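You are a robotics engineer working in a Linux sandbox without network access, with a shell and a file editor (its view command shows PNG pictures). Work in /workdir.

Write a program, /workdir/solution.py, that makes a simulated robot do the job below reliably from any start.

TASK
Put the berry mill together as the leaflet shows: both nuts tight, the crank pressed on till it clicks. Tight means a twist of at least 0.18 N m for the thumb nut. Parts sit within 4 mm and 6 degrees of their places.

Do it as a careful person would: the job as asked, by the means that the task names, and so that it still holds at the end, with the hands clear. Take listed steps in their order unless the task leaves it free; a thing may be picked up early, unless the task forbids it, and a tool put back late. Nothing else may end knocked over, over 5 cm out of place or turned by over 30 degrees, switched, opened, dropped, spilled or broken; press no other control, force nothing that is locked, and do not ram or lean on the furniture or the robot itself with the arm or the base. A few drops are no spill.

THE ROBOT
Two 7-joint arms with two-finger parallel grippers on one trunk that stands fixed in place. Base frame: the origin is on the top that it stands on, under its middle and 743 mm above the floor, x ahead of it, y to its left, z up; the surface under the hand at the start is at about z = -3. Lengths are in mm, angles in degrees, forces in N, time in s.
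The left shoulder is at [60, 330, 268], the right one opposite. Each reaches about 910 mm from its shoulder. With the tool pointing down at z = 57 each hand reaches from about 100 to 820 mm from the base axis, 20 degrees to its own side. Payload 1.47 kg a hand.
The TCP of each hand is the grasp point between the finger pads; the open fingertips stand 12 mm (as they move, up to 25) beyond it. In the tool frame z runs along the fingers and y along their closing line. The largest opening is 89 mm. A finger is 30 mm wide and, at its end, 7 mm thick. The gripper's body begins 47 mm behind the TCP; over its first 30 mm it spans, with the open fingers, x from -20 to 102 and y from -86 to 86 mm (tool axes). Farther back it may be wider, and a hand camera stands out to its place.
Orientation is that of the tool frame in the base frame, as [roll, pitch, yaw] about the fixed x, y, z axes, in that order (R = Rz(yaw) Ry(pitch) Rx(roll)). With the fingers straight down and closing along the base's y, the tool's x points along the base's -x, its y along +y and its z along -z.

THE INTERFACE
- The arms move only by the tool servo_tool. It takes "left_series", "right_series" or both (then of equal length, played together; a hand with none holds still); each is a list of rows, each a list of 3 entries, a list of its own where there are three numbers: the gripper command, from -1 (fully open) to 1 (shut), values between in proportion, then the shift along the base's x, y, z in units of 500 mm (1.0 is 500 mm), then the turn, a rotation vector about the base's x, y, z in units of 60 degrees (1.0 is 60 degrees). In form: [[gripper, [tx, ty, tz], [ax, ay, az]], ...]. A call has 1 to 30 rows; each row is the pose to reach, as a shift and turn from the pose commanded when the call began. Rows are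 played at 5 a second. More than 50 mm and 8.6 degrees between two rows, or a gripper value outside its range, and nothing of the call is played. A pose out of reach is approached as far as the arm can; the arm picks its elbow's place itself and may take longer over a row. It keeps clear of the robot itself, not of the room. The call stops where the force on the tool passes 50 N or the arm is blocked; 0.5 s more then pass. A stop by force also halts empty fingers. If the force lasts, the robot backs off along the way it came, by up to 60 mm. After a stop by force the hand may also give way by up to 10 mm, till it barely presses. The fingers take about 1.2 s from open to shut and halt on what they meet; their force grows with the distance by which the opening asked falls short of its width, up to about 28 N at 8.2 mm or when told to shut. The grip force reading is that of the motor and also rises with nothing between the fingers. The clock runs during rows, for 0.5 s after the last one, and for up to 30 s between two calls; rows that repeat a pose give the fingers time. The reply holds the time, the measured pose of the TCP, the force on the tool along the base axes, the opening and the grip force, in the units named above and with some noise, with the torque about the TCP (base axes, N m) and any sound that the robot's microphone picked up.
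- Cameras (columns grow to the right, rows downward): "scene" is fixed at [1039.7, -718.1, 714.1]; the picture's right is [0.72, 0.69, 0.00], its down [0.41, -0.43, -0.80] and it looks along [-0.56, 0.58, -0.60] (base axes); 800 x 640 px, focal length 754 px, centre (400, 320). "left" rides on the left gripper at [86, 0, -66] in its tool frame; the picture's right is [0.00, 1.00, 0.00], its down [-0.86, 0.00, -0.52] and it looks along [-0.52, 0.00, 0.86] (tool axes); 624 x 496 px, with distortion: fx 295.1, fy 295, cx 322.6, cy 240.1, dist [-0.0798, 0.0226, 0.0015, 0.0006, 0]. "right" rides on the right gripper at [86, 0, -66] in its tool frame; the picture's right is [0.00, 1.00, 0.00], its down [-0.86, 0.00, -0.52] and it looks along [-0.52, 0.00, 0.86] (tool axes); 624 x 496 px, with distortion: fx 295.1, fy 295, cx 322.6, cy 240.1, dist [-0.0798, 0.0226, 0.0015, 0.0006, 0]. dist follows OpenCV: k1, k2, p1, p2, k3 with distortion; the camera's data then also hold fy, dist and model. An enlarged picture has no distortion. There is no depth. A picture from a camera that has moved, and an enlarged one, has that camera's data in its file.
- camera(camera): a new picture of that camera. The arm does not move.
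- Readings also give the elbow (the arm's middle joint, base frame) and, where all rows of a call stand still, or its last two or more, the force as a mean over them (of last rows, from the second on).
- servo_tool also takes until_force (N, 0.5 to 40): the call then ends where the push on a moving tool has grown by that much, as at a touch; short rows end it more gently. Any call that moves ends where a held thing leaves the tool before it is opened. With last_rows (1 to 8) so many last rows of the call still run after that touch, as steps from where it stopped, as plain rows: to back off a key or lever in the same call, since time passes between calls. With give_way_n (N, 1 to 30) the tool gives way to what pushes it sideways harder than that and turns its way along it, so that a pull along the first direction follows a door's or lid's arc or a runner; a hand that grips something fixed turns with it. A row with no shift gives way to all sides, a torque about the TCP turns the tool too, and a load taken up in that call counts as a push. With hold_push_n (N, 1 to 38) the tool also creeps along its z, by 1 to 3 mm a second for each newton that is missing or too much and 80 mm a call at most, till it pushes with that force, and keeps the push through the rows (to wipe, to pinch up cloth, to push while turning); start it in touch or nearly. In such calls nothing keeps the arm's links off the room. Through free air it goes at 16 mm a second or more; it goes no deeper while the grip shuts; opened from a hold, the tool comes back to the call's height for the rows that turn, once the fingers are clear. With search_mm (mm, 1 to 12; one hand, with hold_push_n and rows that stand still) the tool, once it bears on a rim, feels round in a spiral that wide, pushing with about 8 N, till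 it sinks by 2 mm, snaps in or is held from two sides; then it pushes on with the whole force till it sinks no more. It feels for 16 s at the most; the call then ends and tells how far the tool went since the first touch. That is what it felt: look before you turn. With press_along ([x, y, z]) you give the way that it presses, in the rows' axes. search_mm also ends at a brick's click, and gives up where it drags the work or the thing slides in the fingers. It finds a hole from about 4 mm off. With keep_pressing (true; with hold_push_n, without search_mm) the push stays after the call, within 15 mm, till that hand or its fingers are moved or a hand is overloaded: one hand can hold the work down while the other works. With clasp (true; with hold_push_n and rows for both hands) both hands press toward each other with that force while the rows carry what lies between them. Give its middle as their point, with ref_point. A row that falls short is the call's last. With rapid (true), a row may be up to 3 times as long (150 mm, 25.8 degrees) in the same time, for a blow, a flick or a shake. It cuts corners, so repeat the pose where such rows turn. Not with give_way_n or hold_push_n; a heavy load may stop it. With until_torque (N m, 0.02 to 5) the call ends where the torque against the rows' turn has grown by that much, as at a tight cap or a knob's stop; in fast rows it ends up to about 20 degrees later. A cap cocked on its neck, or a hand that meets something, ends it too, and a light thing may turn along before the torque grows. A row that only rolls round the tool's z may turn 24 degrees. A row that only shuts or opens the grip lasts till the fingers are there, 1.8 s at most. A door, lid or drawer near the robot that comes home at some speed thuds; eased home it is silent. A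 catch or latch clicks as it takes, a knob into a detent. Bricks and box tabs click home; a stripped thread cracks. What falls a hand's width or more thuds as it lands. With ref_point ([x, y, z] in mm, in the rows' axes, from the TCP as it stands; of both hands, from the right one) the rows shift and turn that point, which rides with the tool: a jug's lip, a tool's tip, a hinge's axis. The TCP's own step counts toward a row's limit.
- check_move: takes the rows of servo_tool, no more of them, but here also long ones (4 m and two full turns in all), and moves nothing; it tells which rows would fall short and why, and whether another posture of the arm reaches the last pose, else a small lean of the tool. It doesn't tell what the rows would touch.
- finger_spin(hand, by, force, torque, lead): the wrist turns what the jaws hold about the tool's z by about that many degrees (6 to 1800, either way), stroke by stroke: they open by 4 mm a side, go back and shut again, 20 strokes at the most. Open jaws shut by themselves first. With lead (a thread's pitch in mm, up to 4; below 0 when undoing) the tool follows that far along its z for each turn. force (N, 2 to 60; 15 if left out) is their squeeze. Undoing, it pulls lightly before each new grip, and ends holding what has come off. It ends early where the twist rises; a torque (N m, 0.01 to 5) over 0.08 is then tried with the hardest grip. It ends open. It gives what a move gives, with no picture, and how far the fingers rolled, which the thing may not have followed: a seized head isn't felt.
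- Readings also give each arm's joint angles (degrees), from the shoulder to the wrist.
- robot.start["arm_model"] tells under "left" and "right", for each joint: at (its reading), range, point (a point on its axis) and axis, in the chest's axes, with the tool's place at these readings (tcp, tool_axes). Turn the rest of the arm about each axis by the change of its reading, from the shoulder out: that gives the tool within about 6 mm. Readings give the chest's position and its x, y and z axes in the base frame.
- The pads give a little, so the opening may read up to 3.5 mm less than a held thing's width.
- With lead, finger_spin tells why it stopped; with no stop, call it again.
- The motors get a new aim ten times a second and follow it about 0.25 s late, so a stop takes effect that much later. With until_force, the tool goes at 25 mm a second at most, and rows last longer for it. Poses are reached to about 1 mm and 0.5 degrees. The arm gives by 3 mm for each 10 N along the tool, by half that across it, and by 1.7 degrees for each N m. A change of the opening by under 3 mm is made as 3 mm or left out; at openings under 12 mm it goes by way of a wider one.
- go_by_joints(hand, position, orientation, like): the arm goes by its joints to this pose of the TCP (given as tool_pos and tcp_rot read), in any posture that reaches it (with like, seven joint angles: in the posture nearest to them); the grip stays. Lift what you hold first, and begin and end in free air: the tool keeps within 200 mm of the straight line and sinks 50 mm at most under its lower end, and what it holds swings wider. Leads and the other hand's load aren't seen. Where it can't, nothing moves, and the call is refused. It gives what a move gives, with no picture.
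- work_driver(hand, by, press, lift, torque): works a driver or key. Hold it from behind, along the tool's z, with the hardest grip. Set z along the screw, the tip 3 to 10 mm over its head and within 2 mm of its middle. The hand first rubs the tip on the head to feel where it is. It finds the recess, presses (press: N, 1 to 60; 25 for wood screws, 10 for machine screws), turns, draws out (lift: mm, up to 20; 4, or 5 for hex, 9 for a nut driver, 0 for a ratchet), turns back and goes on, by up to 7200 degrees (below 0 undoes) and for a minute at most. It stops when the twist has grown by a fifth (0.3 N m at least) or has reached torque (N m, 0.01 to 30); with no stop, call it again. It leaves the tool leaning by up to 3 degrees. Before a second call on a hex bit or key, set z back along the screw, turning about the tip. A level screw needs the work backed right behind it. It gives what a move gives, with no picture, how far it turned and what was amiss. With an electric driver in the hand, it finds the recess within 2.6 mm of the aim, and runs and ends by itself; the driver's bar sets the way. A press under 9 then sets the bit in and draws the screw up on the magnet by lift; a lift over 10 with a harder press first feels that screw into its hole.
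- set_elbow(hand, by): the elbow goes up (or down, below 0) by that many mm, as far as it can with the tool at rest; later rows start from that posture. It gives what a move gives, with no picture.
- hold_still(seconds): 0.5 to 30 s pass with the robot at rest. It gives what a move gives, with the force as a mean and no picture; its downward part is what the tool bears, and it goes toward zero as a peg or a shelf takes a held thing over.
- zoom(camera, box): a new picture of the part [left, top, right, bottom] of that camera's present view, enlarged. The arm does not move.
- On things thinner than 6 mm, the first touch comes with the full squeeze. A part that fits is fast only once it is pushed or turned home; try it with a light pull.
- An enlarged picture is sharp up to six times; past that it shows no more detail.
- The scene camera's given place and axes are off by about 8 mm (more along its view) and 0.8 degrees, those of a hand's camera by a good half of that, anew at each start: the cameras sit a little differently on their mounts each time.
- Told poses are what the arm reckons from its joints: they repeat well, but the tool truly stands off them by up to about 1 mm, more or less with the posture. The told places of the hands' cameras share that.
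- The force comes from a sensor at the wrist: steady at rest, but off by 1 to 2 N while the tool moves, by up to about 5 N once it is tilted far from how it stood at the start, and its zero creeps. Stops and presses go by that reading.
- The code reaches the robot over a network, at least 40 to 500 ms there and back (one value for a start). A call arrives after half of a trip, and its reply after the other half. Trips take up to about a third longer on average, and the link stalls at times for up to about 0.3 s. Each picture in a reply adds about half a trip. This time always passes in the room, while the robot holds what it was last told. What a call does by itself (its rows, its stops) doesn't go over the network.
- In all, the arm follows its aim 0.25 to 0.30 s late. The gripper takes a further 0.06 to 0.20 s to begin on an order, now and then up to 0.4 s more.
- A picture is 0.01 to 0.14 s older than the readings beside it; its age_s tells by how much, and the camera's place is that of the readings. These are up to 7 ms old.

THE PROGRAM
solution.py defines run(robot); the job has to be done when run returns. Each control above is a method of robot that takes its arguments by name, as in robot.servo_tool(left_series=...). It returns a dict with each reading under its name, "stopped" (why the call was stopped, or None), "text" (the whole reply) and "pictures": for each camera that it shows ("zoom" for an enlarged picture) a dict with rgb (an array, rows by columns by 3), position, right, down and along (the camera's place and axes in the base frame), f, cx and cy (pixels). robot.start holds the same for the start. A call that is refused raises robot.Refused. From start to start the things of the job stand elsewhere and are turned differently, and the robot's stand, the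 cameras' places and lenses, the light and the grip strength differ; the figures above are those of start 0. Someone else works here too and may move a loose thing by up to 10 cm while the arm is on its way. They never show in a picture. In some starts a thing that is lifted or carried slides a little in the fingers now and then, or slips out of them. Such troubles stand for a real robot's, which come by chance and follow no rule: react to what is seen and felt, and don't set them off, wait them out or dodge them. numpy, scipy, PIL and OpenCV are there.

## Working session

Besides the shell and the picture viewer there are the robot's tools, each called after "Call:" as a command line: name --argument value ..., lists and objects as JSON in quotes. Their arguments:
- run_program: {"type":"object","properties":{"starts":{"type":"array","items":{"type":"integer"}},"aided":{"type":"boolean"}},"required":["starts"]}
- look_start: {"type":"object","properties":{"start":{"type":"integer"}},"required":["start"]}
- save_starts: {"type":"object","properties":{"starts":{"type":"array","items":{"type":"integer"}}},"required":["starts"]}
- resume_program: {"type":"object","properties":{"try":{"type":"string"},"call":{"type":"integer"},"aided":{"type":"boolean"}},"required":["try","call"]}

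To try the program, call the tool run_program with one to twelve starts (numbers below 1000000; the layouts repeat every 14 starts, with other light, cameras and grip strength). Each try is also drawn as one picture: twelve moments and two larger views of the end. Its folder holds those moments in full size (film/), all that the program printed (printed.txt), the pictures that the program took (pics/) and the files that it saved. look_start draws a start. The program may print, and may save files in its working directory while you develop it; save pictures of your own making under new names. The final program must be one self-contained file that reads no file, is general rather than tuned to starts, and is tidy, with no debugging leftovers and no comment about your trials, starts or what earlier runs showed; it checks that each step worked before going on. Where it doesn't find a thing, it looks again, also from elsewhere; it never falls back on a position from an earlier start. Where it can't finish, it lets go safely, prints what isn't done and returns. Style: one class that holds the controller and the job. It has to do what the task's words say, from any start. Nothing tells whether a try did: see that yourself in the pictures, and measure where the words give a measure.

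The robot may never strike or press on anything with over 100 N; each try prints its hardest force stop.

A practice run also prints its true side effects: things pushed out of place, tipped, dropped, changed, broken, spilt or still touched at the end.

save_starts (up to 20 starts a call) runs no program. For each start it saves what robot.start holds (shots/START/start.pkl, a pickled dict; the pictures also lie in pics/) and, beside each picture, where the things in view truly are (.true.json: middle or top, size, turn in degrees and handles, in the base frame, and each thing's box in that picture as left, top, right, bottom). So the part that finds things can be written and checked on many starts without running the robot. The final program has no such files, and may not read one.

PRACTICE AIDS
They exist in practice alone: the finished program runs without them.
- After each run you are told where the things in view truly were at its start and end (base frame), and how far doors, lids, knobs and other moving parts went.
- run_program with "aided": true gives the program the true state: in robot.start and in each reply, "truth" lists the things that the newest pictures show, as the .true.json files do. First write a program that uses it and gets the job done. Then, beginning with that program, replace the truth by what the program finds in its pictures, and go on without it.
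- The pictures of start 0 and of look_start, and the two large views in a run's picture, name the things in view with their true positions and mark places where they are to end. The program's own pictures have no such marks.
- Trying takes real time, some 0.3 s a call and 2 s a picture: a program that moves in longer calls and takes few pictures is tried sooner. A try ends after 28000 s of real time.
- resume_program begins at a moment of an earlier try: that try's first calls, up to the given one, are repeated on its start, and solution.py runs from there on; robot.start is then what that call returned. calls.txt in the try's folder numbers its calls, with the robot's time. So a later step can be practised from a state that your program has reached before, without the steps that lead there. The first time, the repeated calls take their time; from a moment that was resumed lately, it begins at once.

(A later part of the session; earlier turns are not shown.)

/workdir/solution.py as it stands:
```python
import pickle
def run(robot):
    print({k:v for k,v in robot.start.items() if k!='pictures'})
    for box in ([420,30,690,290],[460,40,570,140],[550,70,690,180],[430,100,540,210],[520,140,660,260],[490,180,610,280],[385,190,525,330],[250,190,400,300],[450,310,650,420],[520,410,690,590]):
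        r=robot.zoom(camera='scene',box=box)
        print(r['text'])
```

View /workdir/runs/002_start0/pics/002_zoom.png

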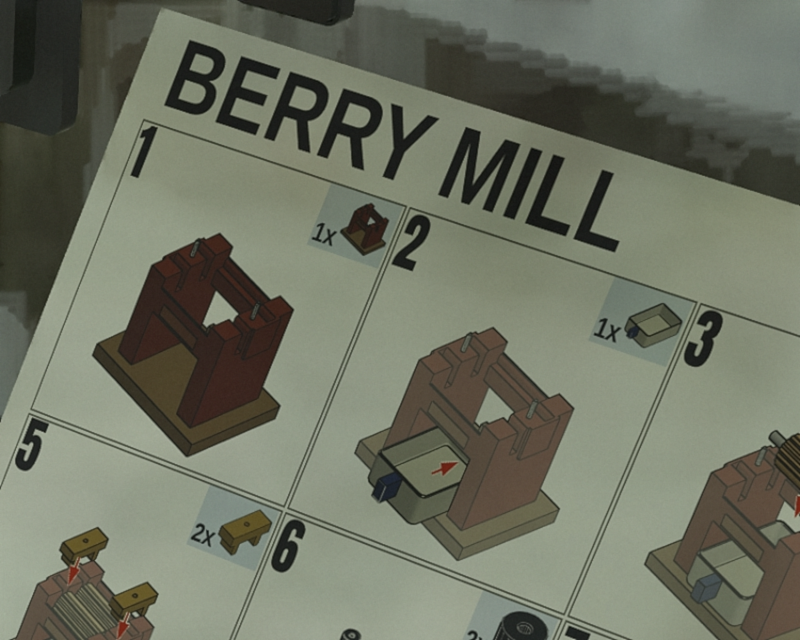

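View /workdir/runs/002_start0/pics/003_zoom.png

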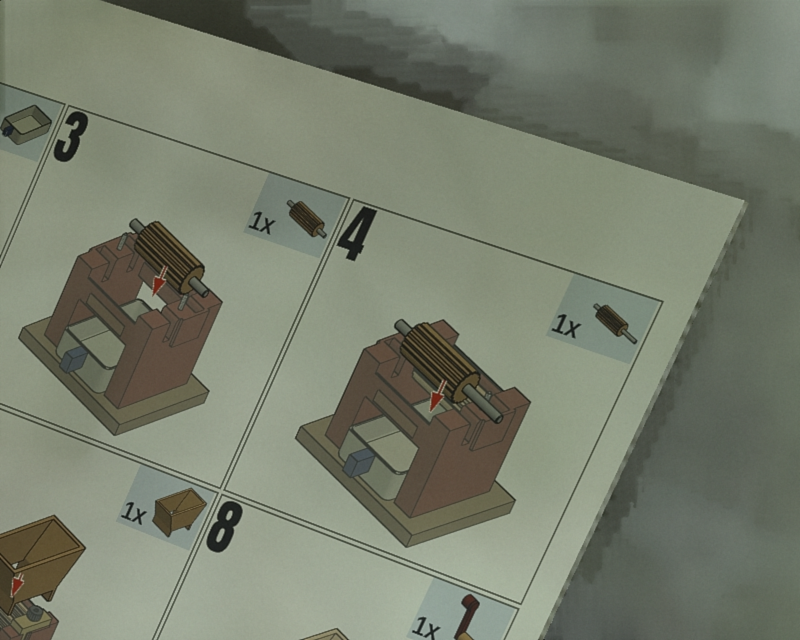

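View /workdir/runs/002_start0/pics/005_zoom.png

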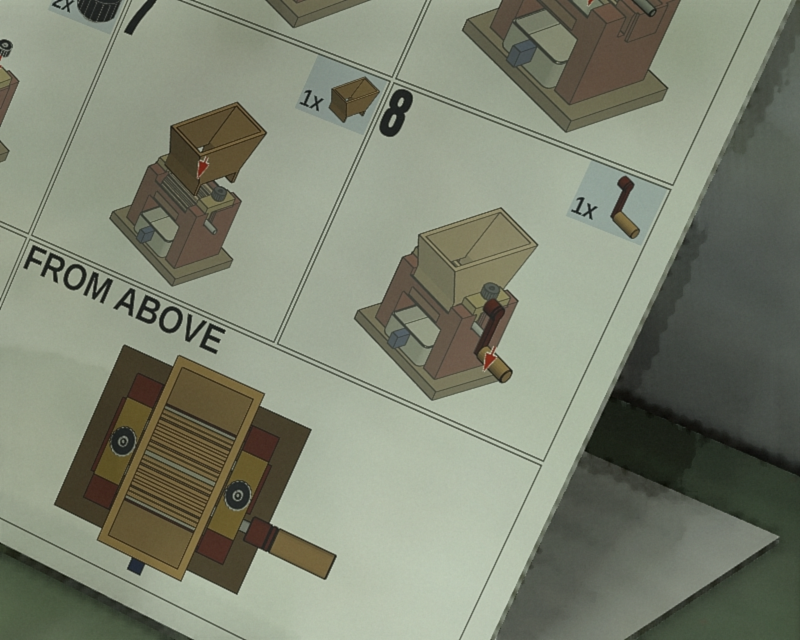

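View /workdir/runs/002_start0/pics/006_zoom.png

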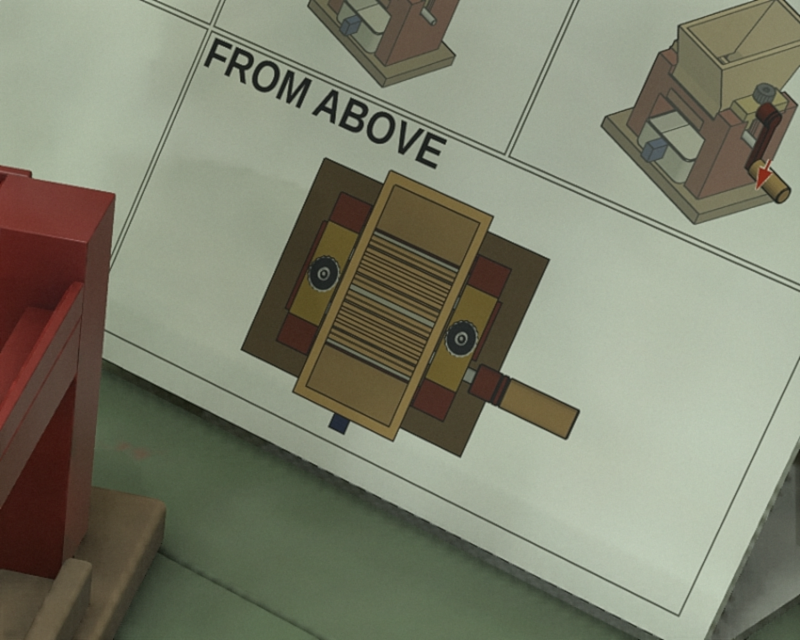

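View /workdir/runs/002_start0/pics/008_zoom.png

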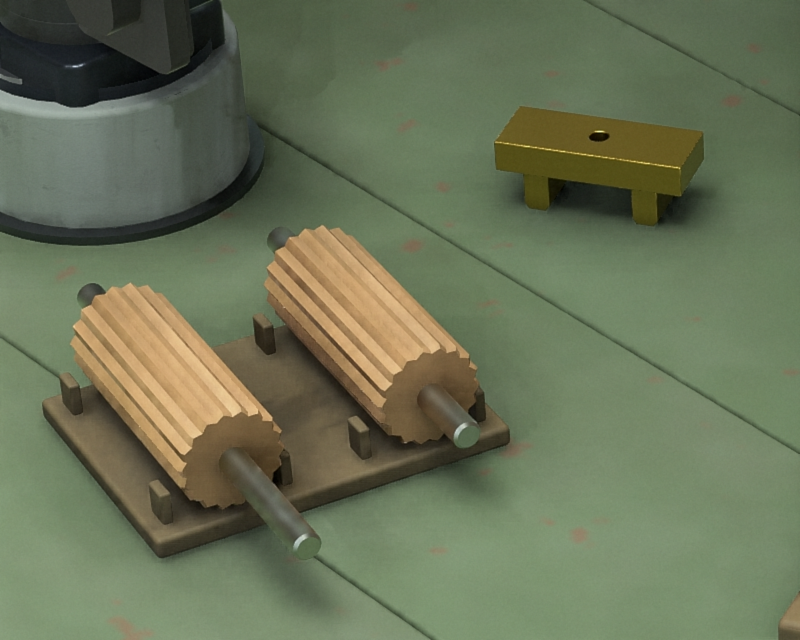

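View /workdir/runs/002_start0/pics/009_zoom.png

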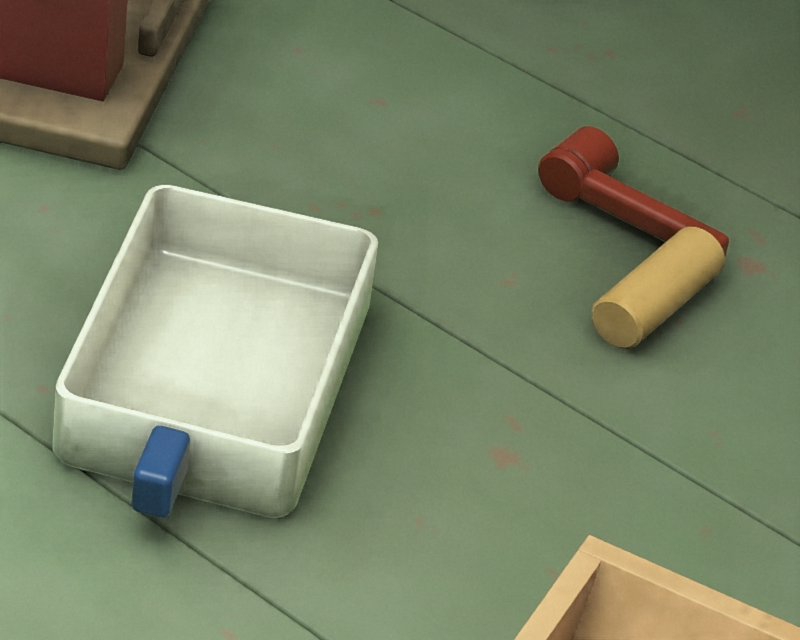

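View /workdir/runs/002_start0/pics/010_zoom.png

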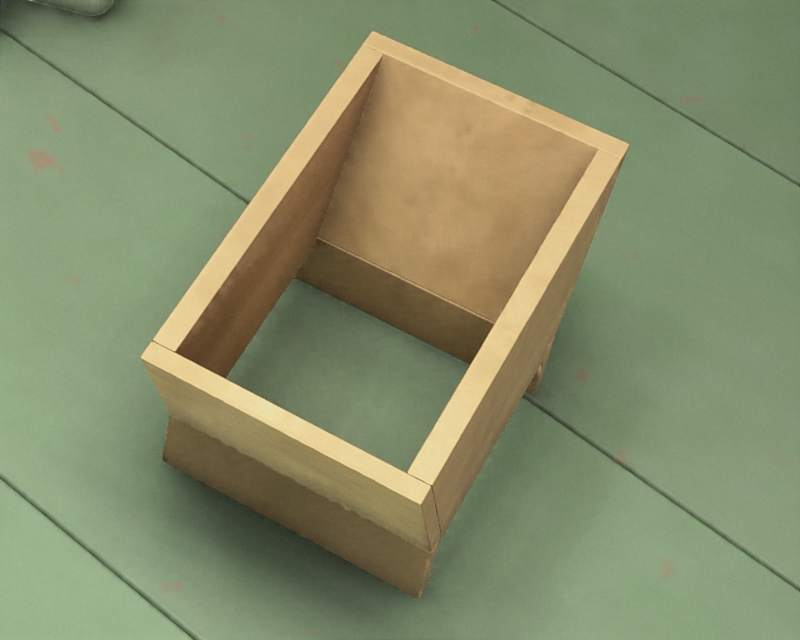

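```bash
cd /workdir; mkdir -p v; cat > mont.py <<'E'
import sys,cv2,numpy as np
def mont(files,out,cols=2,w=800):
    ims=[]
    for f in files:
        im=cv2.imread(f) if isinstance(f,str) else f
        h=int(im.shape[0]*w/im.shape[1])
        im=cv2.resize(im,(w,h),interpolation=cv2.INTER_AREA)
        if isinstance(f,str): cv2.putText(im,f[-34:],(4,14),0,0.45,(0,255,255),1)
        ims.append(im)
    H=max(i.shape[0] for i in ims)
    ims=[np.pad(i,((0,H-i.shape[0]),(0,0),(0,0))) for i in ims]
    while len(ims)%cols: ims.append(np.zeros_like(ims[0]))
    cv2.imwrite(out,np.vstack([np.hstack(ims[i:i+cols]) for i in range(0,len(ims),cols)]))
if __name__=='__main__':
    mont(sys.argv[4:],sys.argv[1],int(sys.argv[2]),int(sys.argv[3]))
E
ls shots/1/pics; python3 mont.py v/a.png 2 800 shots/{1,2,3,4}/pics/000_scene.png;python3 mont.py v/b.png 2 800 shots/{5,6,7,8}/pics/000_scene.png;python3 mont.py v/c.png 3 640 shots/{9,10,11,12,13}/pics/000_scene.png
```

```text
000_left.json
000_left.png
000_left.true.json
000_right.json
000_right.png
000_right.true.json
000_scene.json
000_scene.png
000_scene.true.json
```

View /workdir/v/a.png

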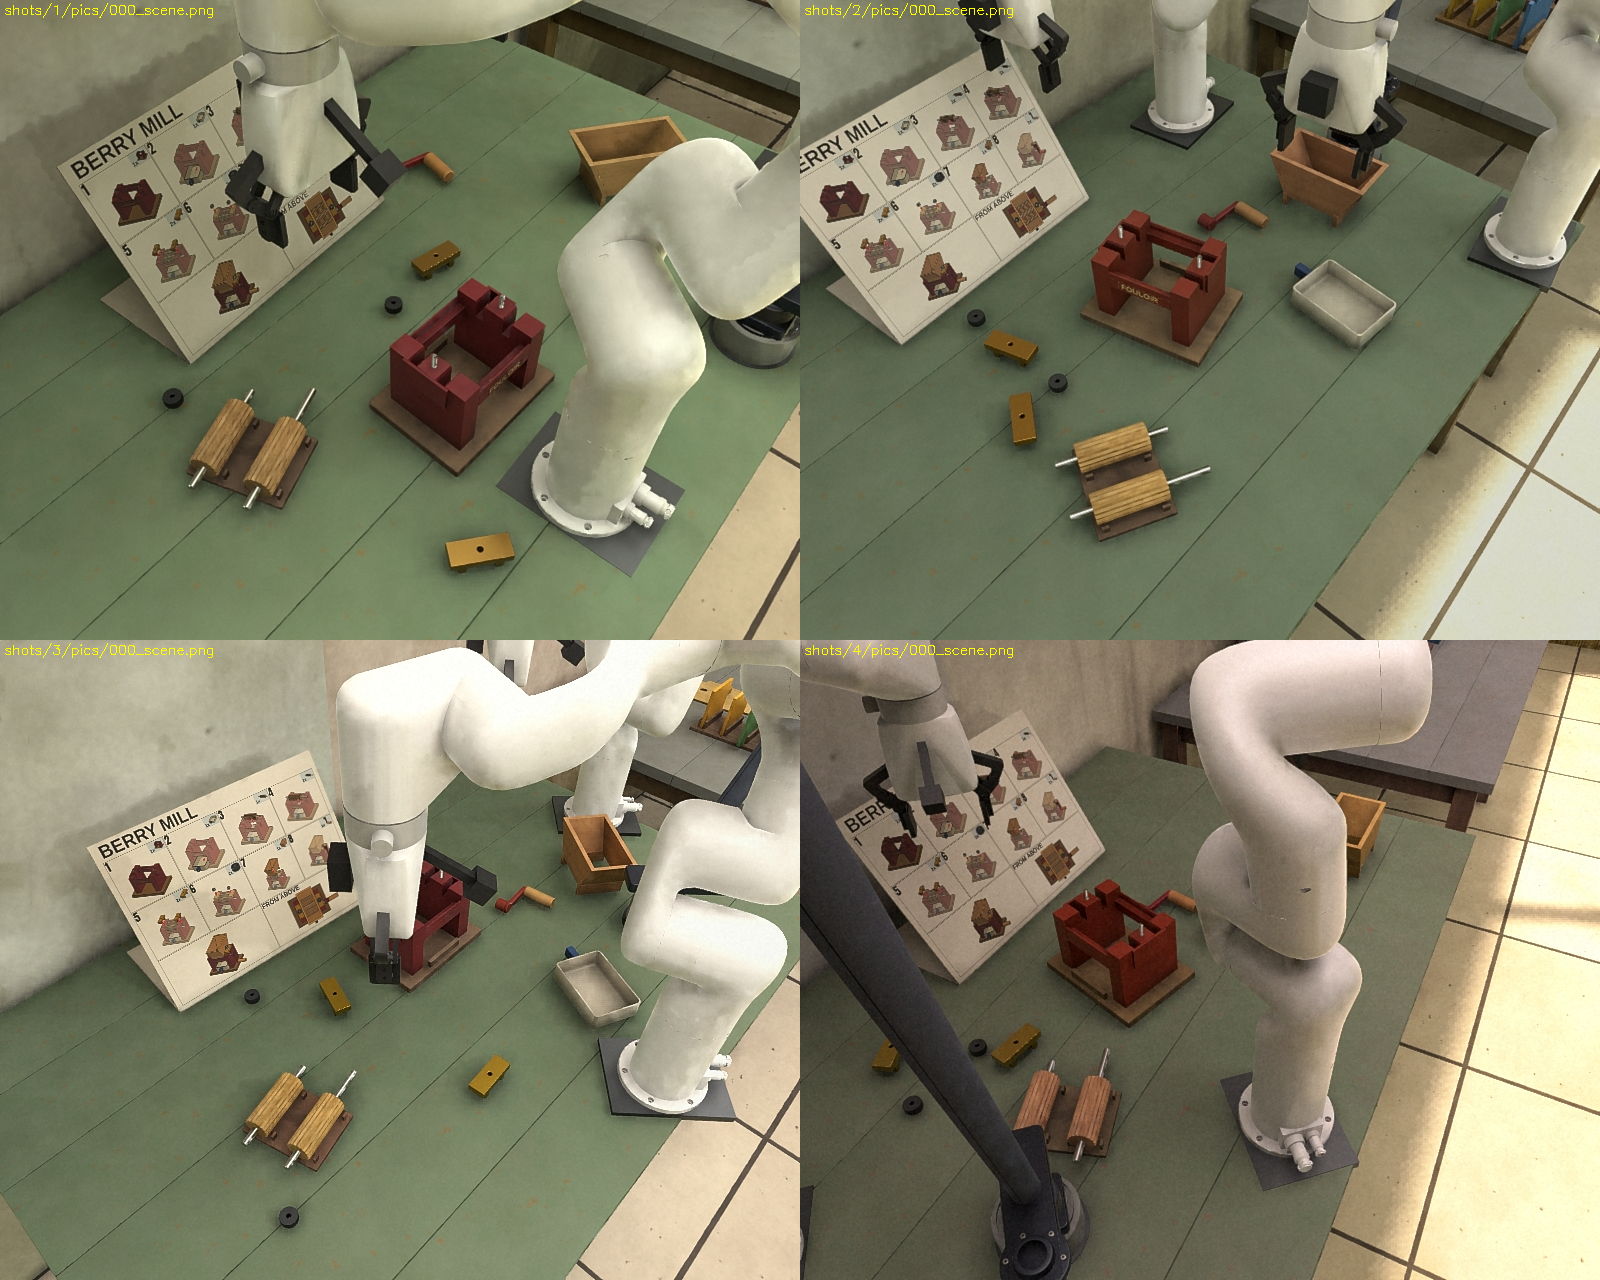

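View /workdir/v/b.png

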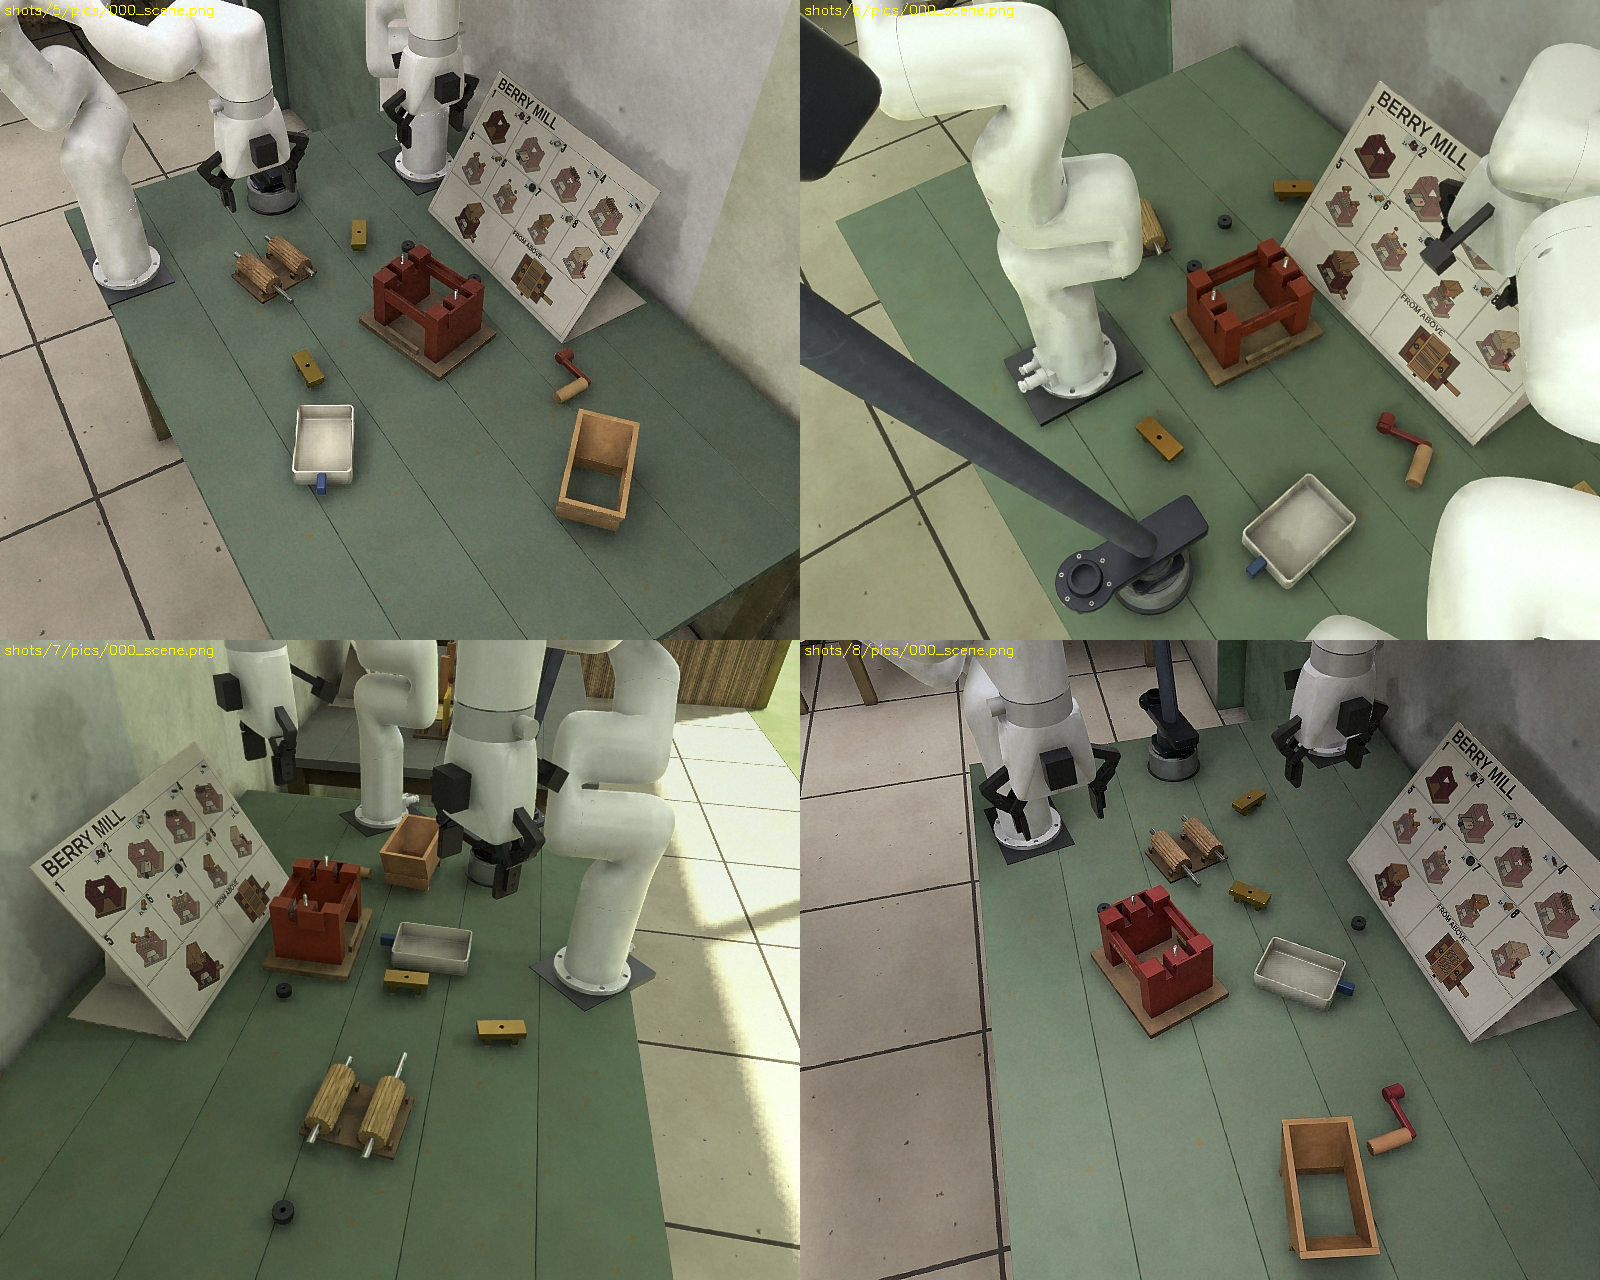

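View /workdir/v/c.png

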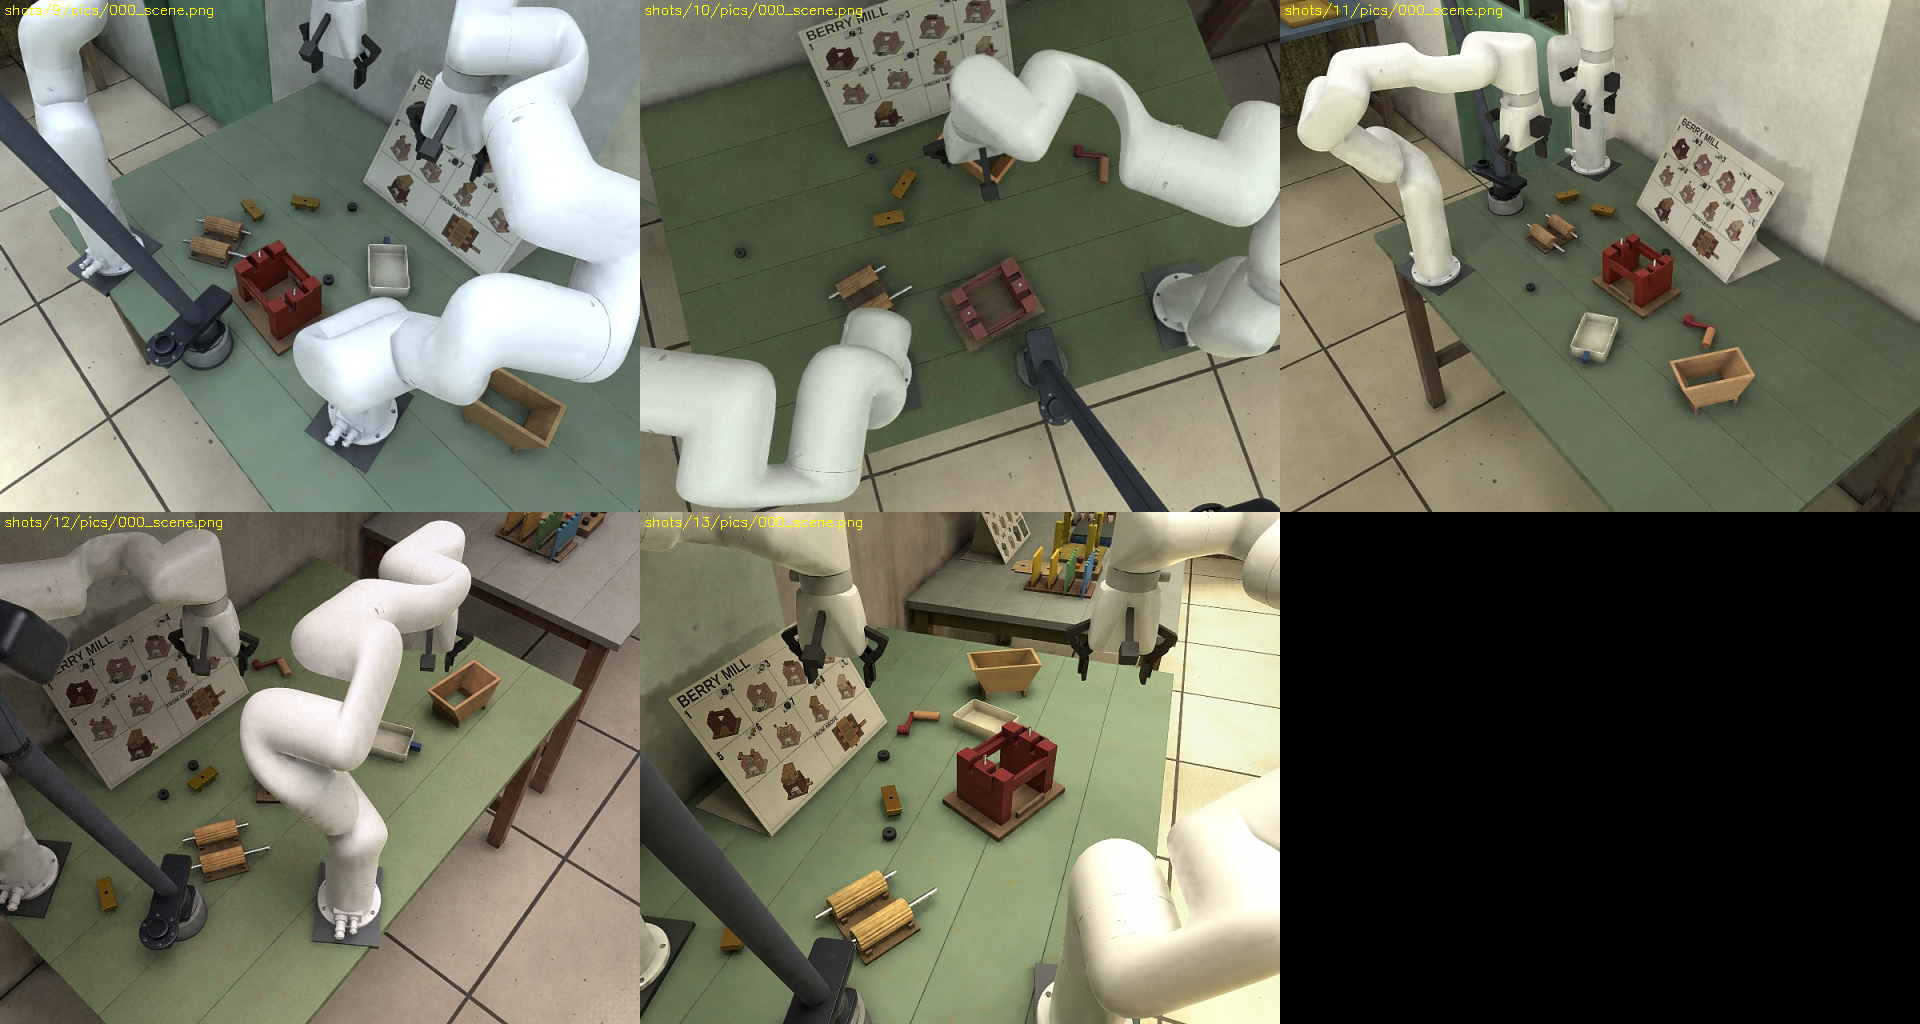

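Call:
save_starts --starts '[14,15,16,17,18,19,20,21,22,23,24,25,26,27,28,42,56,1000,1001,1002]'

```text
shots/14: start.pkl, pics/000_scene.true.json, pics/000_right.true.json, pics/000_left.true.json
shots/15: start.pkl, pics/000_scene.true.json, pics/000_right.true.json, pics/000_left.true.json
shots/16: start.pkl, pics/000_scene.true.json, pics/000_right.true.json, pics/000_left.true.json
shots/17: start.pkl, pics/000_scene.true.json, pics/000_right.true.json, pics/000_left.true.json
shots/18: start.pkl, pics/000_scene.true.json, pics/000_right.true.json, pics/000_left.true.json
shots/19: start.pkl, pics/000_scene.true.json, pics/000_right.true.json, pics/000_left.true.json
shots/20: start.pkl, pics/000_scene.true.json, pics/000_right.true.json, pics/000_left.true.json
shots/21: start.pkl, pics/000_scene.true.json, pics/000_right.true.json, pics/000_left.true.json
shots/22: start.pkl, pics/000_scene.true.json, pics/000_right.true.json, pics/000_left.true.json
shots/23: start.pkl, pics/000_scene.true.json, pics/000_right.true.json, pics/000_left.true.json
shots/24: start.pkl, pics/000_scene.true.json, pics/000_right.true.json, pics/000_left.true.json
shots/25: start.pkl, pics/000_scene.true.json, pics/000_right.true.json, pics/000_left.true.json
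shots/26: start.pkl, pics/000_scene.true.json, pics/000_right.true.json, pics/000_left.true.json
shots/27: start.pkl, pics/000_scene.true.json, pics/000_right.true.json, pics/000_left.true.json
shots/28: start.pkl, pics/000_scene.true.json, pics/000_right.true.json, pics/000_left.true.json
shots/42: start.pkl, pics/000_scene.true.json, pics/000_right.true.json, pics/000_left.true.json
shots/56: start.pkl, pics/000_scene.true.json, pics/000_right.true.json, pics/000_left.true.json
shots/1000: start.pkl, pics/000_scene.true.json, pics/000_right.true.json, pics/000_left.true.json
shots/1001: start.pkl, pics/000_scene.true.json, pics/000_right.true.json, pics/000_left.true.json
shots/1002: start.pkl, pics/000_scene.true.json, pics/000_right.true.json, pics/000_left.true.json
```

```bash
cd /workdir; cat > show.py <<'E'
import json,sys,pickle
def things(s):
    d={}
    for c in ['scene','left','right']:
        for t in json.load(open(f'shots/{s}/pics/000_{c}.true.json'))['things']:
            d.setdefault((t['name'],tuple(t['centre'])),t)
    return list(d.values())
if __name__=='__main__':
  for s in sys.argv[1:]:
    st=pickle.load(open(f'shots/{s}/start.pkl','rb'))
    print('---',s,st['left_tool_pos'],st['right_tool_pos'],st['pictures']['scene']['position'],st['pictures']['left']['f'],st['pictures']['scene']['f'])
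    print('; '.join(f"{t['name'][:6]} {[int(x) for x in t['centre']]} {int(t['size'][0])} {int(t['yaw'])} {t['tilt']}" for t in things(s)))
E
python3 show.py 0 14 28 42 56 1 15 8 22 13 27 6 1000; python3 -c "
import pickle
st=pickle.load(open('shots/14/start.pkl','rb'))
print(st.keys())
for k,p in st['pictures'].items(): print(k,{a:(b if a!='rgb' else b.shape) for a,b in p.items()})
import scipy,cv2,numpy;print(scipy.__version__,cv2.__version__,numpy.__version__)
"; pip list 2>/dev/null | head -40; free -g; which gcc g++ cc
```

```text
--- 0 [367.3, 135.2, 367.9] [433.9, -241.3, 330.0] [1039.7 -718.1  714.1] 295.1 753.8
mill f [406, 66, 64] 188 -68 0; juice  [608, -76, 14] 85 23 0; long-s [179, -105, 22] 36 -105 90; short- [183, -36, 22] 36 -105 90; bearin [406, -130, 10] 26 32 0; bearin [146, 101, 10] 26 -63 0; wooden [829, -193, 39] 86 -172 0; thumb  [47, 246, 5] 24 -119 0; thumb  [201, 201, 5] 24 113 0; crank [664, 87, 8] 81 -1 90; leafle [368, 331, 130] 420 -4 0
--- 14 [420.5, 193.4, 302.9] [360.5, -152.5, 355.2] [1333.8 -763.3  972.1] 295.1 879.2
mill f [406, 66, 64] 188 -68 0; juice  [608, -75, 14] 85 23 0; long-s [179, -104, 22] 36 -105 90; short- [183, -36, 22] 36 -105 90; bearin [406, -130, 10] 26 32 0; bearin [146, 101, 10] 26 -63 0; wooden [829, -193, 39] 86 -172 0; thumb  [47, 247, 5] 24 -119 0; thumb  [201, 201, 5] 24 113 0; crank [664, 87, 8] 81 -1 90; leafle [367, 331, 130] 420 -4 0; roller [174, -70, 7] 94 -15 0
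--- 28 [354.9, 164.9, 379.7] [349.8, -175.8, 353.4] [ 946.5 -690.8  830.8] 295.1 703.1
mill f [406, 66, 64] 188 -68 0; juice  [608, -75, 14] 85 23 0; long-s [179, -104, 22] 36 -105 90; short- [183, -36, 22] 36 -105 90; bearin [406, -130, 10] 26 32 0; bearin [146, 101, 10] 26 -63 0; wooden [829, -193, 39] 86 -172 0; thumb  [47, 247, 5] 24 -119 0; thumb  [201, 201, 5] 24 113 0; crank [664, 87, 8] 81 -1 90; leafle [367, 331, 130] 420 -4 0; roller [174, -70, 7] 94 -15 0
--- 42 [372.1, 121.2, 381.3] [431.6, -165.9, 284.5] [1121.2 -351.8  897.1] 295.1 713.5
mill f [406, 66, 64] 188 -68 0; juice  [608, -76, 14] 85 23 0; long-s [179, -105, 22] 36 -105 90; short- [183, -36, 22] 36 -105 90; bearin [406, -130, 10] 26 32 0; bearin [146, 101, 10] 26 -63 0; wooden [829, -193, 39] 86 -172 0; thumb  [47, 246, 5] 24 -119 0; thumb  [201, 201, 5] 24 113 0; crank [664, 87, 8] 81 -1 90; leafle [368, 331, 130] 420 -4 0; roller [174, -70, 7] 94 -15 0
--- 56 [362.8, 146.1, 326.7] [426.8, -178.9, 310.6] [1079.6 -504.8  861. ] 295.1 718.1
mill f [406, 66, 64] 188 -68 0; juice  [608, -76, 14] 85 23 0; long-s [179, -105, 22] 36 -105 90; short- [183, -36, 22] 36 -105 90; bearin [406, -130, 10] 26 32 0; bearin [146, 101, 10] 26 -63 0; wooden [829, -193, 39] 86 -172 0; thumb  [47, 246, 5] 24 -119 0; thumb  [201, 201, 5] 24 113 0; crank [664, 87, 8] 81 -1 90; leafle [368, 331, 130] 420 -4 0; roller [174, -70, 7] 94 -15 0
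--- 1 [370.4, 415.5, 312.6] [391.4, 30.1, 334.6] [-40.7 793.5 791.9] 295.1 782.0
mill f [244, 314, 67] 190 -94 0; juice  [155, 69, 16] 86 -151 0; long-s [355, 517, 25] 36 -163 90; short- [417, 551, 25] 36 -163 90; bearin [401, 161, 13] 27 166 0; bearin [106, 477, 13] 27 139 0; wooden [286, -164, 42] 87 142 0; thumb  [515, 546, 7] 25 -178 0; thumb  [399, 259, 7] 25 128 0; crank [546, 14, 10] 82 -108 90; roller [382, 540, 9] 95 -73 0; leafle [636, 297, 125] 398 -89 0
--- 15 [416.1, 486.9, 316.4] [318.8, 34.1, 379.9] [127.1 895.6 748.2] 295.1 653.3
mill f [244, 314, 67] 190 -94 0; juice  [155, 69, 16] 86 -151 0; long-s [356, 517, 25] 36 -163 90; short- [417, 551, 25] 36 -163 90; bearin [401, 161, 13] 27 166 0; bearin [106, 477, 13] 27 139 0; wooden [286, -164, 42] 87 142 0; thumb  [515, 546, 7] 25 -178 0; thumb  [399, 259, 7] 25 128 0; crank [546, 13, 10] 82 -108 90; roller [382, 540, 9] 95 -73 0; leafle [636, 297, 125] 398 -89 0
--- 8 [461.5, 30.5, 288.6] [417.1, -333.7, 298.2] [1132.8 -472.6  877.5] 295.1 686.2
mill f [491, -247, 66] 189 8 0; juice  [603, -43, 15] 85 129 0; long-s [277, -122, 24] 36 -84 90; short- [255, -56, 24] 36 -84 90; bearin [412, -42, 12] 27 -56 0; bearin [189, 75, 12] 27 18 0; wooden [912, -210, 41] 87 -112 0; thumb  [329, -276, 6] 25 -137 0; thumb  [540, 95, 6] 25 21 0; crank [851, -69, 9] 81 -6 90; leafle [613, 232, 127] 407 -7 0; roller [259, -91, 8] 95 6 0
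--- 22 [390.5, 33.2, 328.1] [529.4, -358.4, 278.7] [-178.2 -295.7  758.3] 295.1 690.9
mill f [491, -247, 66] 189 8 0; juice  [603, -43, 15] 85 129 0; long-s [277, -122, 24] 36 -84 90; short- [255, -56, 24] 36 -84 90; bearin [412, -42, 12] 27 -56 0; bearin [189, 75, 12] 27 18 0; wooden [912, -210, 41] 87 -112 0; thumb  [329, -276, 6] 25 -137 0; thumb  [540, 95, 6] 25 21 0; crank [851, -69, 9] 81 -6 90; roller [259, -91, 8] 95 6 0; leafle [613, 232, 127] 407 -7 0
--- 13 [454.2, 87.7, 272.2] [521.3, -359.1, 275.0] [-321.6 -212.9  724.9] 295.1 691.7
mill f [502, -193, 62] 200 142 0; juice  [733, -144, 9] 90 -28 0; long-s [174, -41, 18] 38 -134 90; short- [213, 22, 18] 38 -134 90; bearin [444, 21, 5] 28 -66 0; bearin [132, 190, 5] 28 105 0; wooden [913, -158, 36] 92 -163 0; thumb  [592, 73, -1] 26 -53 0; thumb  [366, 7, -1] 26 44 0; crank [722, 21, 2] 86 1 90; leafle [559, 248, 120] 408 -18 0; roller [187, -6, 1] 100 -44 0
--- 27 [453.1, 94.3, 279.8] [387.3, -252.6, 340.2] [1207.3 -567.4  756.8] 295.1 772.3
mill f [502, -193, 62] 200 142 0; juice  [733, -144, 9] 90 -28 0; long-s [174, -41, 18] 38 -134 90; short- [213, 22, 18] 38 -134 90; bearin [444, 21, 5] 28 -66 0; bearin [132, 190, 5] 28 105 0; wooden [913, -158, 36] 92 -163 0; thumb  [592, 73, -1] 26 -53 0; thumb  [366, 7, -1] 26 44 0; crank [722, 21, 2] 86 1 90; leafle [559, 248, 120] 408 -18 0; roller [187, -6, 1] 100 -44 0
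--- 6 [186.7, 709.3, 278.0] [463.2, 9.8, 299.1] [-100.2 -281.4  987.8] 295.1 750.0
mill f [319, 249, 61] 197 177 0; juice  [176, -64, 8] 89 -81 0; long-s [215, 503, 17] 37 167 90; short- [288, 501, 17] 37 167 90; bearin [552, 439, 4] 28 -122 0; bearin [101, 147, 4] 28 -169 0; wooden [427, -263, 35] 91 88 0; thumb  [312, 390, -1] 26 -174 0; thumb  [410, 447, -1] 26 15 0; crank [383, -45, 1] 85 -59 90; leafle [568, 132, 131] 445 -87 0; roller [251, 509, 0] 99 -103 0
--- 1000 [358.1, 441.6, 369.9] [462.1, 23.4, 361.4] [-24.6 740.1 860. ] 295.1 714.2
mill f [319, 249, 61] 197 177 0; long-s [215, 503, 17] 37 167 90; short- [288, 501, 17] 37 167 90; bearin [552, 439, 4] 28 -122 0; wooden [427, -263, 35] 91 88 0; thumb  [312, 390, -1] 26 -174 0; thumb  [410, 447, -1] 26 15 0; crank [383, -45, 1] 85 -59 90; leafle [568, 132, 131] 445 -87 0; roller [251, 509, 0] 99 -103 0
dict_keys(['stopped', 'text', 'time_s', 'left_tool_pos', 'left_tcp_rot', 'left_force', 'left_moment', 'left_grip_width', 'left_grasp_force', 'left_joint angles', 'left_elbow', 'right_tool_pos', 'right_tcp_rot', 'right_force', 'right_moment', 'right_grip_width', 'right_grasp_force', 'right_joint angles', 'right_elbow', 'chest position', 'chest axes', 'pictures', 'arm_model'])
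scene {'position': array([1333.8, -763.3,  972.1]), 'right': array([0.5837, 0.812 , 0.    ]), 'down': array([ 0.5138, -0.3693, -0.7744]), 'along': array([-0.6288,  0.452 , -0.6327]), 'f': 879.2, 'cx': 400.0, 'cy': 320.0, 'age_s': 0.114, 'rgb': (640, 800, 3)}
right {'position': array([ 274.4, -151.5,  422.1]), 'right': array([ 2.e-04,  1.e+00, -0.e+00]), 'down': array([ 8.561e-01, -2.000e-04,  5.168e-01]), 'along': array([ 5.168e-01, -1.000e-04, -8.561e-01]), 'f': 295.1, 'cx': 322.6, 'cy': 240.1, 'fy': 295.0, 'dist': array([-0.0798,  0.0226,  0.0015,  0.0006,  0.    ]), 'model': 'radial', 'age_s': 0.042, 'rgb': (496, 624, 3)}
left {'position': array([334.3, 194.5, 368.8]), 'right': array([-5.0e-04,  1.0e+00, -2.5e-03]), 'down': array([0.8541, 0.0016, 0.5202]), 'along': array([ 0.5202, -0.0019, -0.8541]), 'f': 295.1, 'cx': 322.6, 'cy': 240.1, 'fy': 295.0, 'dist': array([-0.0798,  0.0226,  0.0015,  0.0006,  0.    ]), 'model': 'radial', 'age_s': 0.028, 'rgb': (496, 624, 3)}
1.16.1 4.12.0 2.3.5
               total        used        free      shared  buff/cache   available
Mem:               3           0           3           0           0           3
Swap:              0           0           0which: no gcc in (/usr/local/sbin:/usr/local/bin:/usr/sbin:/usr/bin:/sbin:/bin)
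which: no g++ in (/usr/local/sbin:/usr/local/bin:/usr/sbin:/usr/bin:/sbin:/bin)
which: no cc in (/usr/local/sbin:/usr/local/bin:/usr/sbin:/usr/bin:/sbin:/bin)
```

```bash
cd /workdir; mkdir -p src; cat > src/xb.py <<'E'
import numpy as np, time, pickle, os, math
from scipy.spatial.transform import Rotation as Rot
def rpy(a): return Rot.from_euler('xyz',a,degrees=True).as_matrix()
def rz(d): return rpy([0,0,d])
def down(yaw,tilt=0):
    # yaw: direction of tool -x (camera looks that way); tilt about tool y
    return rz(yaw)@np.diag([-1.,1,-1])@rpy([0,tilt,0])
class X:
    def __init__(s,robot):
        s.r=robot; s.last=robot.start; s.g={'left':-1,'right':-1}; s.log=[]
    def call(s,name,**k):
        t=time.time()
        r=getattr(s.r,name)(**k)
        if 'left_tool_pos' in r: s.last=r
        print(name,{a:b for a,b in k.items() if 'series' not in a},'real %.1f'%(time.time()-t),'t',r.get('time_s'),'stop',r.get('stopped'),list(r.get('pictures',{})))
        return r
    def pose(s,h): return np.array(s.last[h+'_tool_pos']),rpy(s.last[h+'_tcp_rot'])
    def move(s,h,p=None,R=None,g=None,step=40,astep=7,hold=1,**k):
        p0,R0=s.pose(h)
        if g is not None: s.g[h]=g
        p=p0 if p is None else np.array(p,float); R=R0 if R is None else R
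        d=p-p0; w=Rot.from_matrix(R@R0.T).as_rotvec(degrees=True)
        n=int(max(1,math.ceil(np.linalg.norm(d)/step),math.ceil(np.linalg.norm(w)/astep)))
        n=min(n,30-hold)
        rows=[[s.g[h],(d*min(i,n)/n/500).tolist(),(w*min(i,n)/n/60).tolist()] for i in range(1,n+1+hold)]
        r=s.call('servo_tool',**{h+'_series':rows},**k)
        print('   ',h,r[h+'_tool_pos'],r[h+'_tcp_rot'],'F',r[h+'_force'],'M',r[h+'_moment'],'w',r[h+'_grip_width'],r[h+'_grasp_force'],'q',r[h+'_joint angles'])
        return r
    def go(s,h,p,R,like=None):
        k={} if like is None else {'like':list(map(float,like))}
        try:
            r=s.call('go_by_joints',hand=h,position=list(map(float,p)),orientation=Rot.from_matrix(R).as_euler('xyz',degrees=True).tolist(),**k)
            print('   ',h,r[h+'_tool_pos'],r[h+'_tcp_rot'],'q',r[h+'_joint angles'])
            return r
        except s.r.Refused as e:
            print('REFUSED',e)
    def lookpose(s,target,dist,az,el):
        # camera looks at target along azimuth az, el degrees below level
        R=down(az,0)
        al=np.array([-0.5183,0,0.8552]); cur=math.degrees(math.atan2(0.8552,0.5183))
        R=rz(az)@rpy([0,el-cur,0])@np.diag([-1.,1,-1])
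        c=np.array(target,float)-dist*(R@al)
        return c-R@np.array([86,0,-66.]),R
E
cat > src/e1.py <<'E'
def run(robot):
    x=X(robot)
    print(os.getcwd(),os.listdir('.'),os.path.exists('/workdir/show.py'))
    r=x.move('right',[433,-241,300]); print(r['text']); print(r.keys())
    r=x.call('camera',camera='right'); print(r['text'],r.keys())
    r=x.call('zoom',camera='right',box=[300,100,404,183]); print(r['text'],r.keys(),{a:(b if a!='rgb' else b.shape) for a,b in r['pictures']['zoom'].items()})
    r=x.call('zoom',camera='right',box=[0,0,624,496]); print(r['text'],r.keys(),{a:(b if a!='rgb' else b.shape) for a,b in r['pictures']['zoom'].items()})
    r=x.call('check_move',right_series=[[-1,[0.9,0,-0.5],[0,0,0]]]); print(r['text'],r.keys())
    r=x.call('check_move',right_series=[[-1,[0,0,0],[0,0,2.9]]]); print(r['text'],r.keys())
    r=x.go('left',[250,420,420],down(30)); print(r and r['text'])
    r=x.go('right',[406,66,100],down(0)); print(r and r['text'])
    r=x.go('right',[400,-300,250],down(170)); print(r and r['text'])
    r=x.go('right',[400,-300,250],down(-100)); print(r and r['text'])
    r=x.call('hold_still',seconds=0.5); print(r['text'])
E
cat src/xb.py src/e1.py > solution.py
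```

```text
(no output)
```

Call:
run_program --starts '[0]'

```text
start 0: the program ran to its end; ended at 13 s after 11 calls; force stops 1, the hardest at 89 N; side effects: none; picture: runs/004_start0/film.png
truly, at the start (base frame, mm): mill frame middle [406.0, 66.0, 64.0], turned -68.0 degrees; juice pan middle [608.0, -76.0, 14.0], turned 23.0 degrees; long-shafted roller middle [179.0, -105.0, 22.0], turned -105.0 degrees; short-shafted roller middle [183.0, -36.0, 22.0], turned -105.0 degrees; bearing cap middle [406.0, -130.0, 10.0], turned 32.0 degrees; bearing cap middle [146.0, 101.0, 10.0], turned -63.0 degrees; wooden hopper middle [829.0, -193.0, 39.0], turned -172.0 degrees; thumb nut middle [47.0, 246.0, 5.0], turned -119.0 degrees; thumb nut middle [201.0, 201.0, 5.0], turned 113.0 degrees; crank middle [664.0, 87.0, 8.0], turned -1.0 degrees; leaflet middle [368.0, 331.0, 130.0], turned -4.0 degrees
truly, at the end (base frame, mm): mill frame middle [406.0, 66.0, 64.0], turned -68.0 degrees; juice pan middle [608.0, -76.0, 14.0], turned 23.0 degrees; long-shafted roller middle [179.0, -105.0, 22.0], turned -105.0 degrees; short-shafted roller middle [183.0, -36.0, 22.0], turned -105.0 degrees; bearing cap middle [406.0, -130.0, 10.0], turned 32.0 degrees; bearing cap middle [146.0, 101.0, 10.0], turned -63.0 degrees; wooden hopper middle [829.0, -193.0, 39.0], turned -172.0 degrees; thumb nut middle [47.0, 246.0, 5.0], turned -119.0 degrees; thumb nut middle [201.0, 201.0, 5.0], turned 113.0 degrees; crank middle [664.0, 87.0, 8.0], turned -1.0 degrees; leaflet middle [368.0, 331.0, 130.0], turned -4.0 degrees; roller cradle middle [174.0, -70.0, 7.0], turned -15.0 degrees
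rip_width: 88.9
left_grasp_force: 0.1
left_joint angles: [35.9, -24.6, -5.2, 115.8, -3.0, 88.5, -146.4]
left_elbow: [2.0, 377.9, 555.8]
right_tool_pos: [399.7, -300.3, 249.7]
right_tcp_rot: [-179.7, 0.1, -10.4]
right_force: [0.0, 0.0, 0.0]
right_moment: [0.0, -0.02, 0.0]
right_grip_width: 88.9
right_grasp_force: 0.1
right_joint angles: [-57.9, -44.1, 49.3, 136.1, 32.9, 78.4, -15.1]
right_elbow: [-1.9, -157.0, 501.8]
chest position: [0.0, -0.1, 268.1]
chest axes: [[1.0, 0.0, 0.0], [0.0, 1.0, 0.0], [0.0, 0.0, 1.0]]
hardest press of base, trunk or arm so far: 55 N
stops so far: 2, the hardest at 89 N
go_by_joints {'hand': 'right', 'position': [400.0, -300.0, 250.0], 'orientation': [180.0, 0.0, 80.00000000000001]} real 1.2 t 11.6 stop None []
    right [399.9, -300.0, 250.2] [-179.9, -0.1, 80.1] q [2.8, -26.0, 1.9, 138.1, 1.0, 67.9, -75.9]
time_s: 11.6
left_tool_pos: [365.6, 164.8, 379.3]
left_tcp_rot: [179.4, 0.6, -177.6]
left_force: [-0.3, -0.1, -0.1]
left_moment: [0.02, -0.03, 0.0]
left_grip_width: 88.9
left_grasp_force: 0.1
left_joint angles: [35.9, -24.6, -5.2, 115.8, -3.0, 88.5, -146.4]
left_elbow: [2.0, 377.9, 555.8]
right_tool_pos: [399.9, -300.0, 250.2]
right_tcp_rot: [-179.9, -0.1, 80.1]
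right_force: [-0.2, 0.1, 0.3]
right_moment: [-0.01, -0.04, 0.01]
right_grip_width: 88.9
right_grasp_force: 0.0
right_joint angles: [2.8, -26.0, 1.9, 138.1, 1.0, 67.9, -75.9]
right_elbow: [-21.0, -331.8, 554.1]
chest position: [0.0, -0.1, 268.1]
chest axes: [[1.0, 0.0, 0.0], [0.0, 1.0, 0.0], [0.0, 0.0, 1.0]]
hardest press of base, trunk or arm so far: 55 N
stops so far: 2, the hardest at 89 N
hold_still {'seconds': 0.5} real 0.7 t 12.7 stop None []
time_s: 12.7
left_tool_pos: [365.6, 164.7, 379.3]
left_tcp_rot: [179.4, 0.6, -177.6]
left_force: [0.0, 0.0, -0.2]
left_mean force: [-0.01, 0.07, -0.25]
left_moment: [0.01, 0.01, 0.0]
left_grip_width: 88.9
left_grasp_force: 0.1
left_joint angles: [35.9, -24.6, -5.2, 115.8, -3.0, 88.5, -146.4]
left_elbow: [2.0, 377.9, 555.8]
right_tool_pos: [399.8, -300.1, 250.0]
right_tcp_rot: [-180.0, -0.1, 79.9]
right_force: [-0.3, -0.2, 0.2]
right_mean force: [-0.42, -0.09, 0.17]
right_moment: [0.03, -0.06, -0.01]
right_grip_width: 88.9
right_grasp_force: 0.1
right_joint angles: [2.7, -26.1, 2.0, 138.2, 1.1, 67.8, -75.8]
right_elbow: [-22.0, -332.1, 554.1]
chest position: [0.0, -0.1, 268.1]
chest axes: [[1.0, 0.0, 0.0], [0.0, 1.0, 0.0], [0.0, 0.0, 1.0]]
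hardest press of base, trunk or arm so far: 55 N
stops so far: 2, the hardest at 89 N
```

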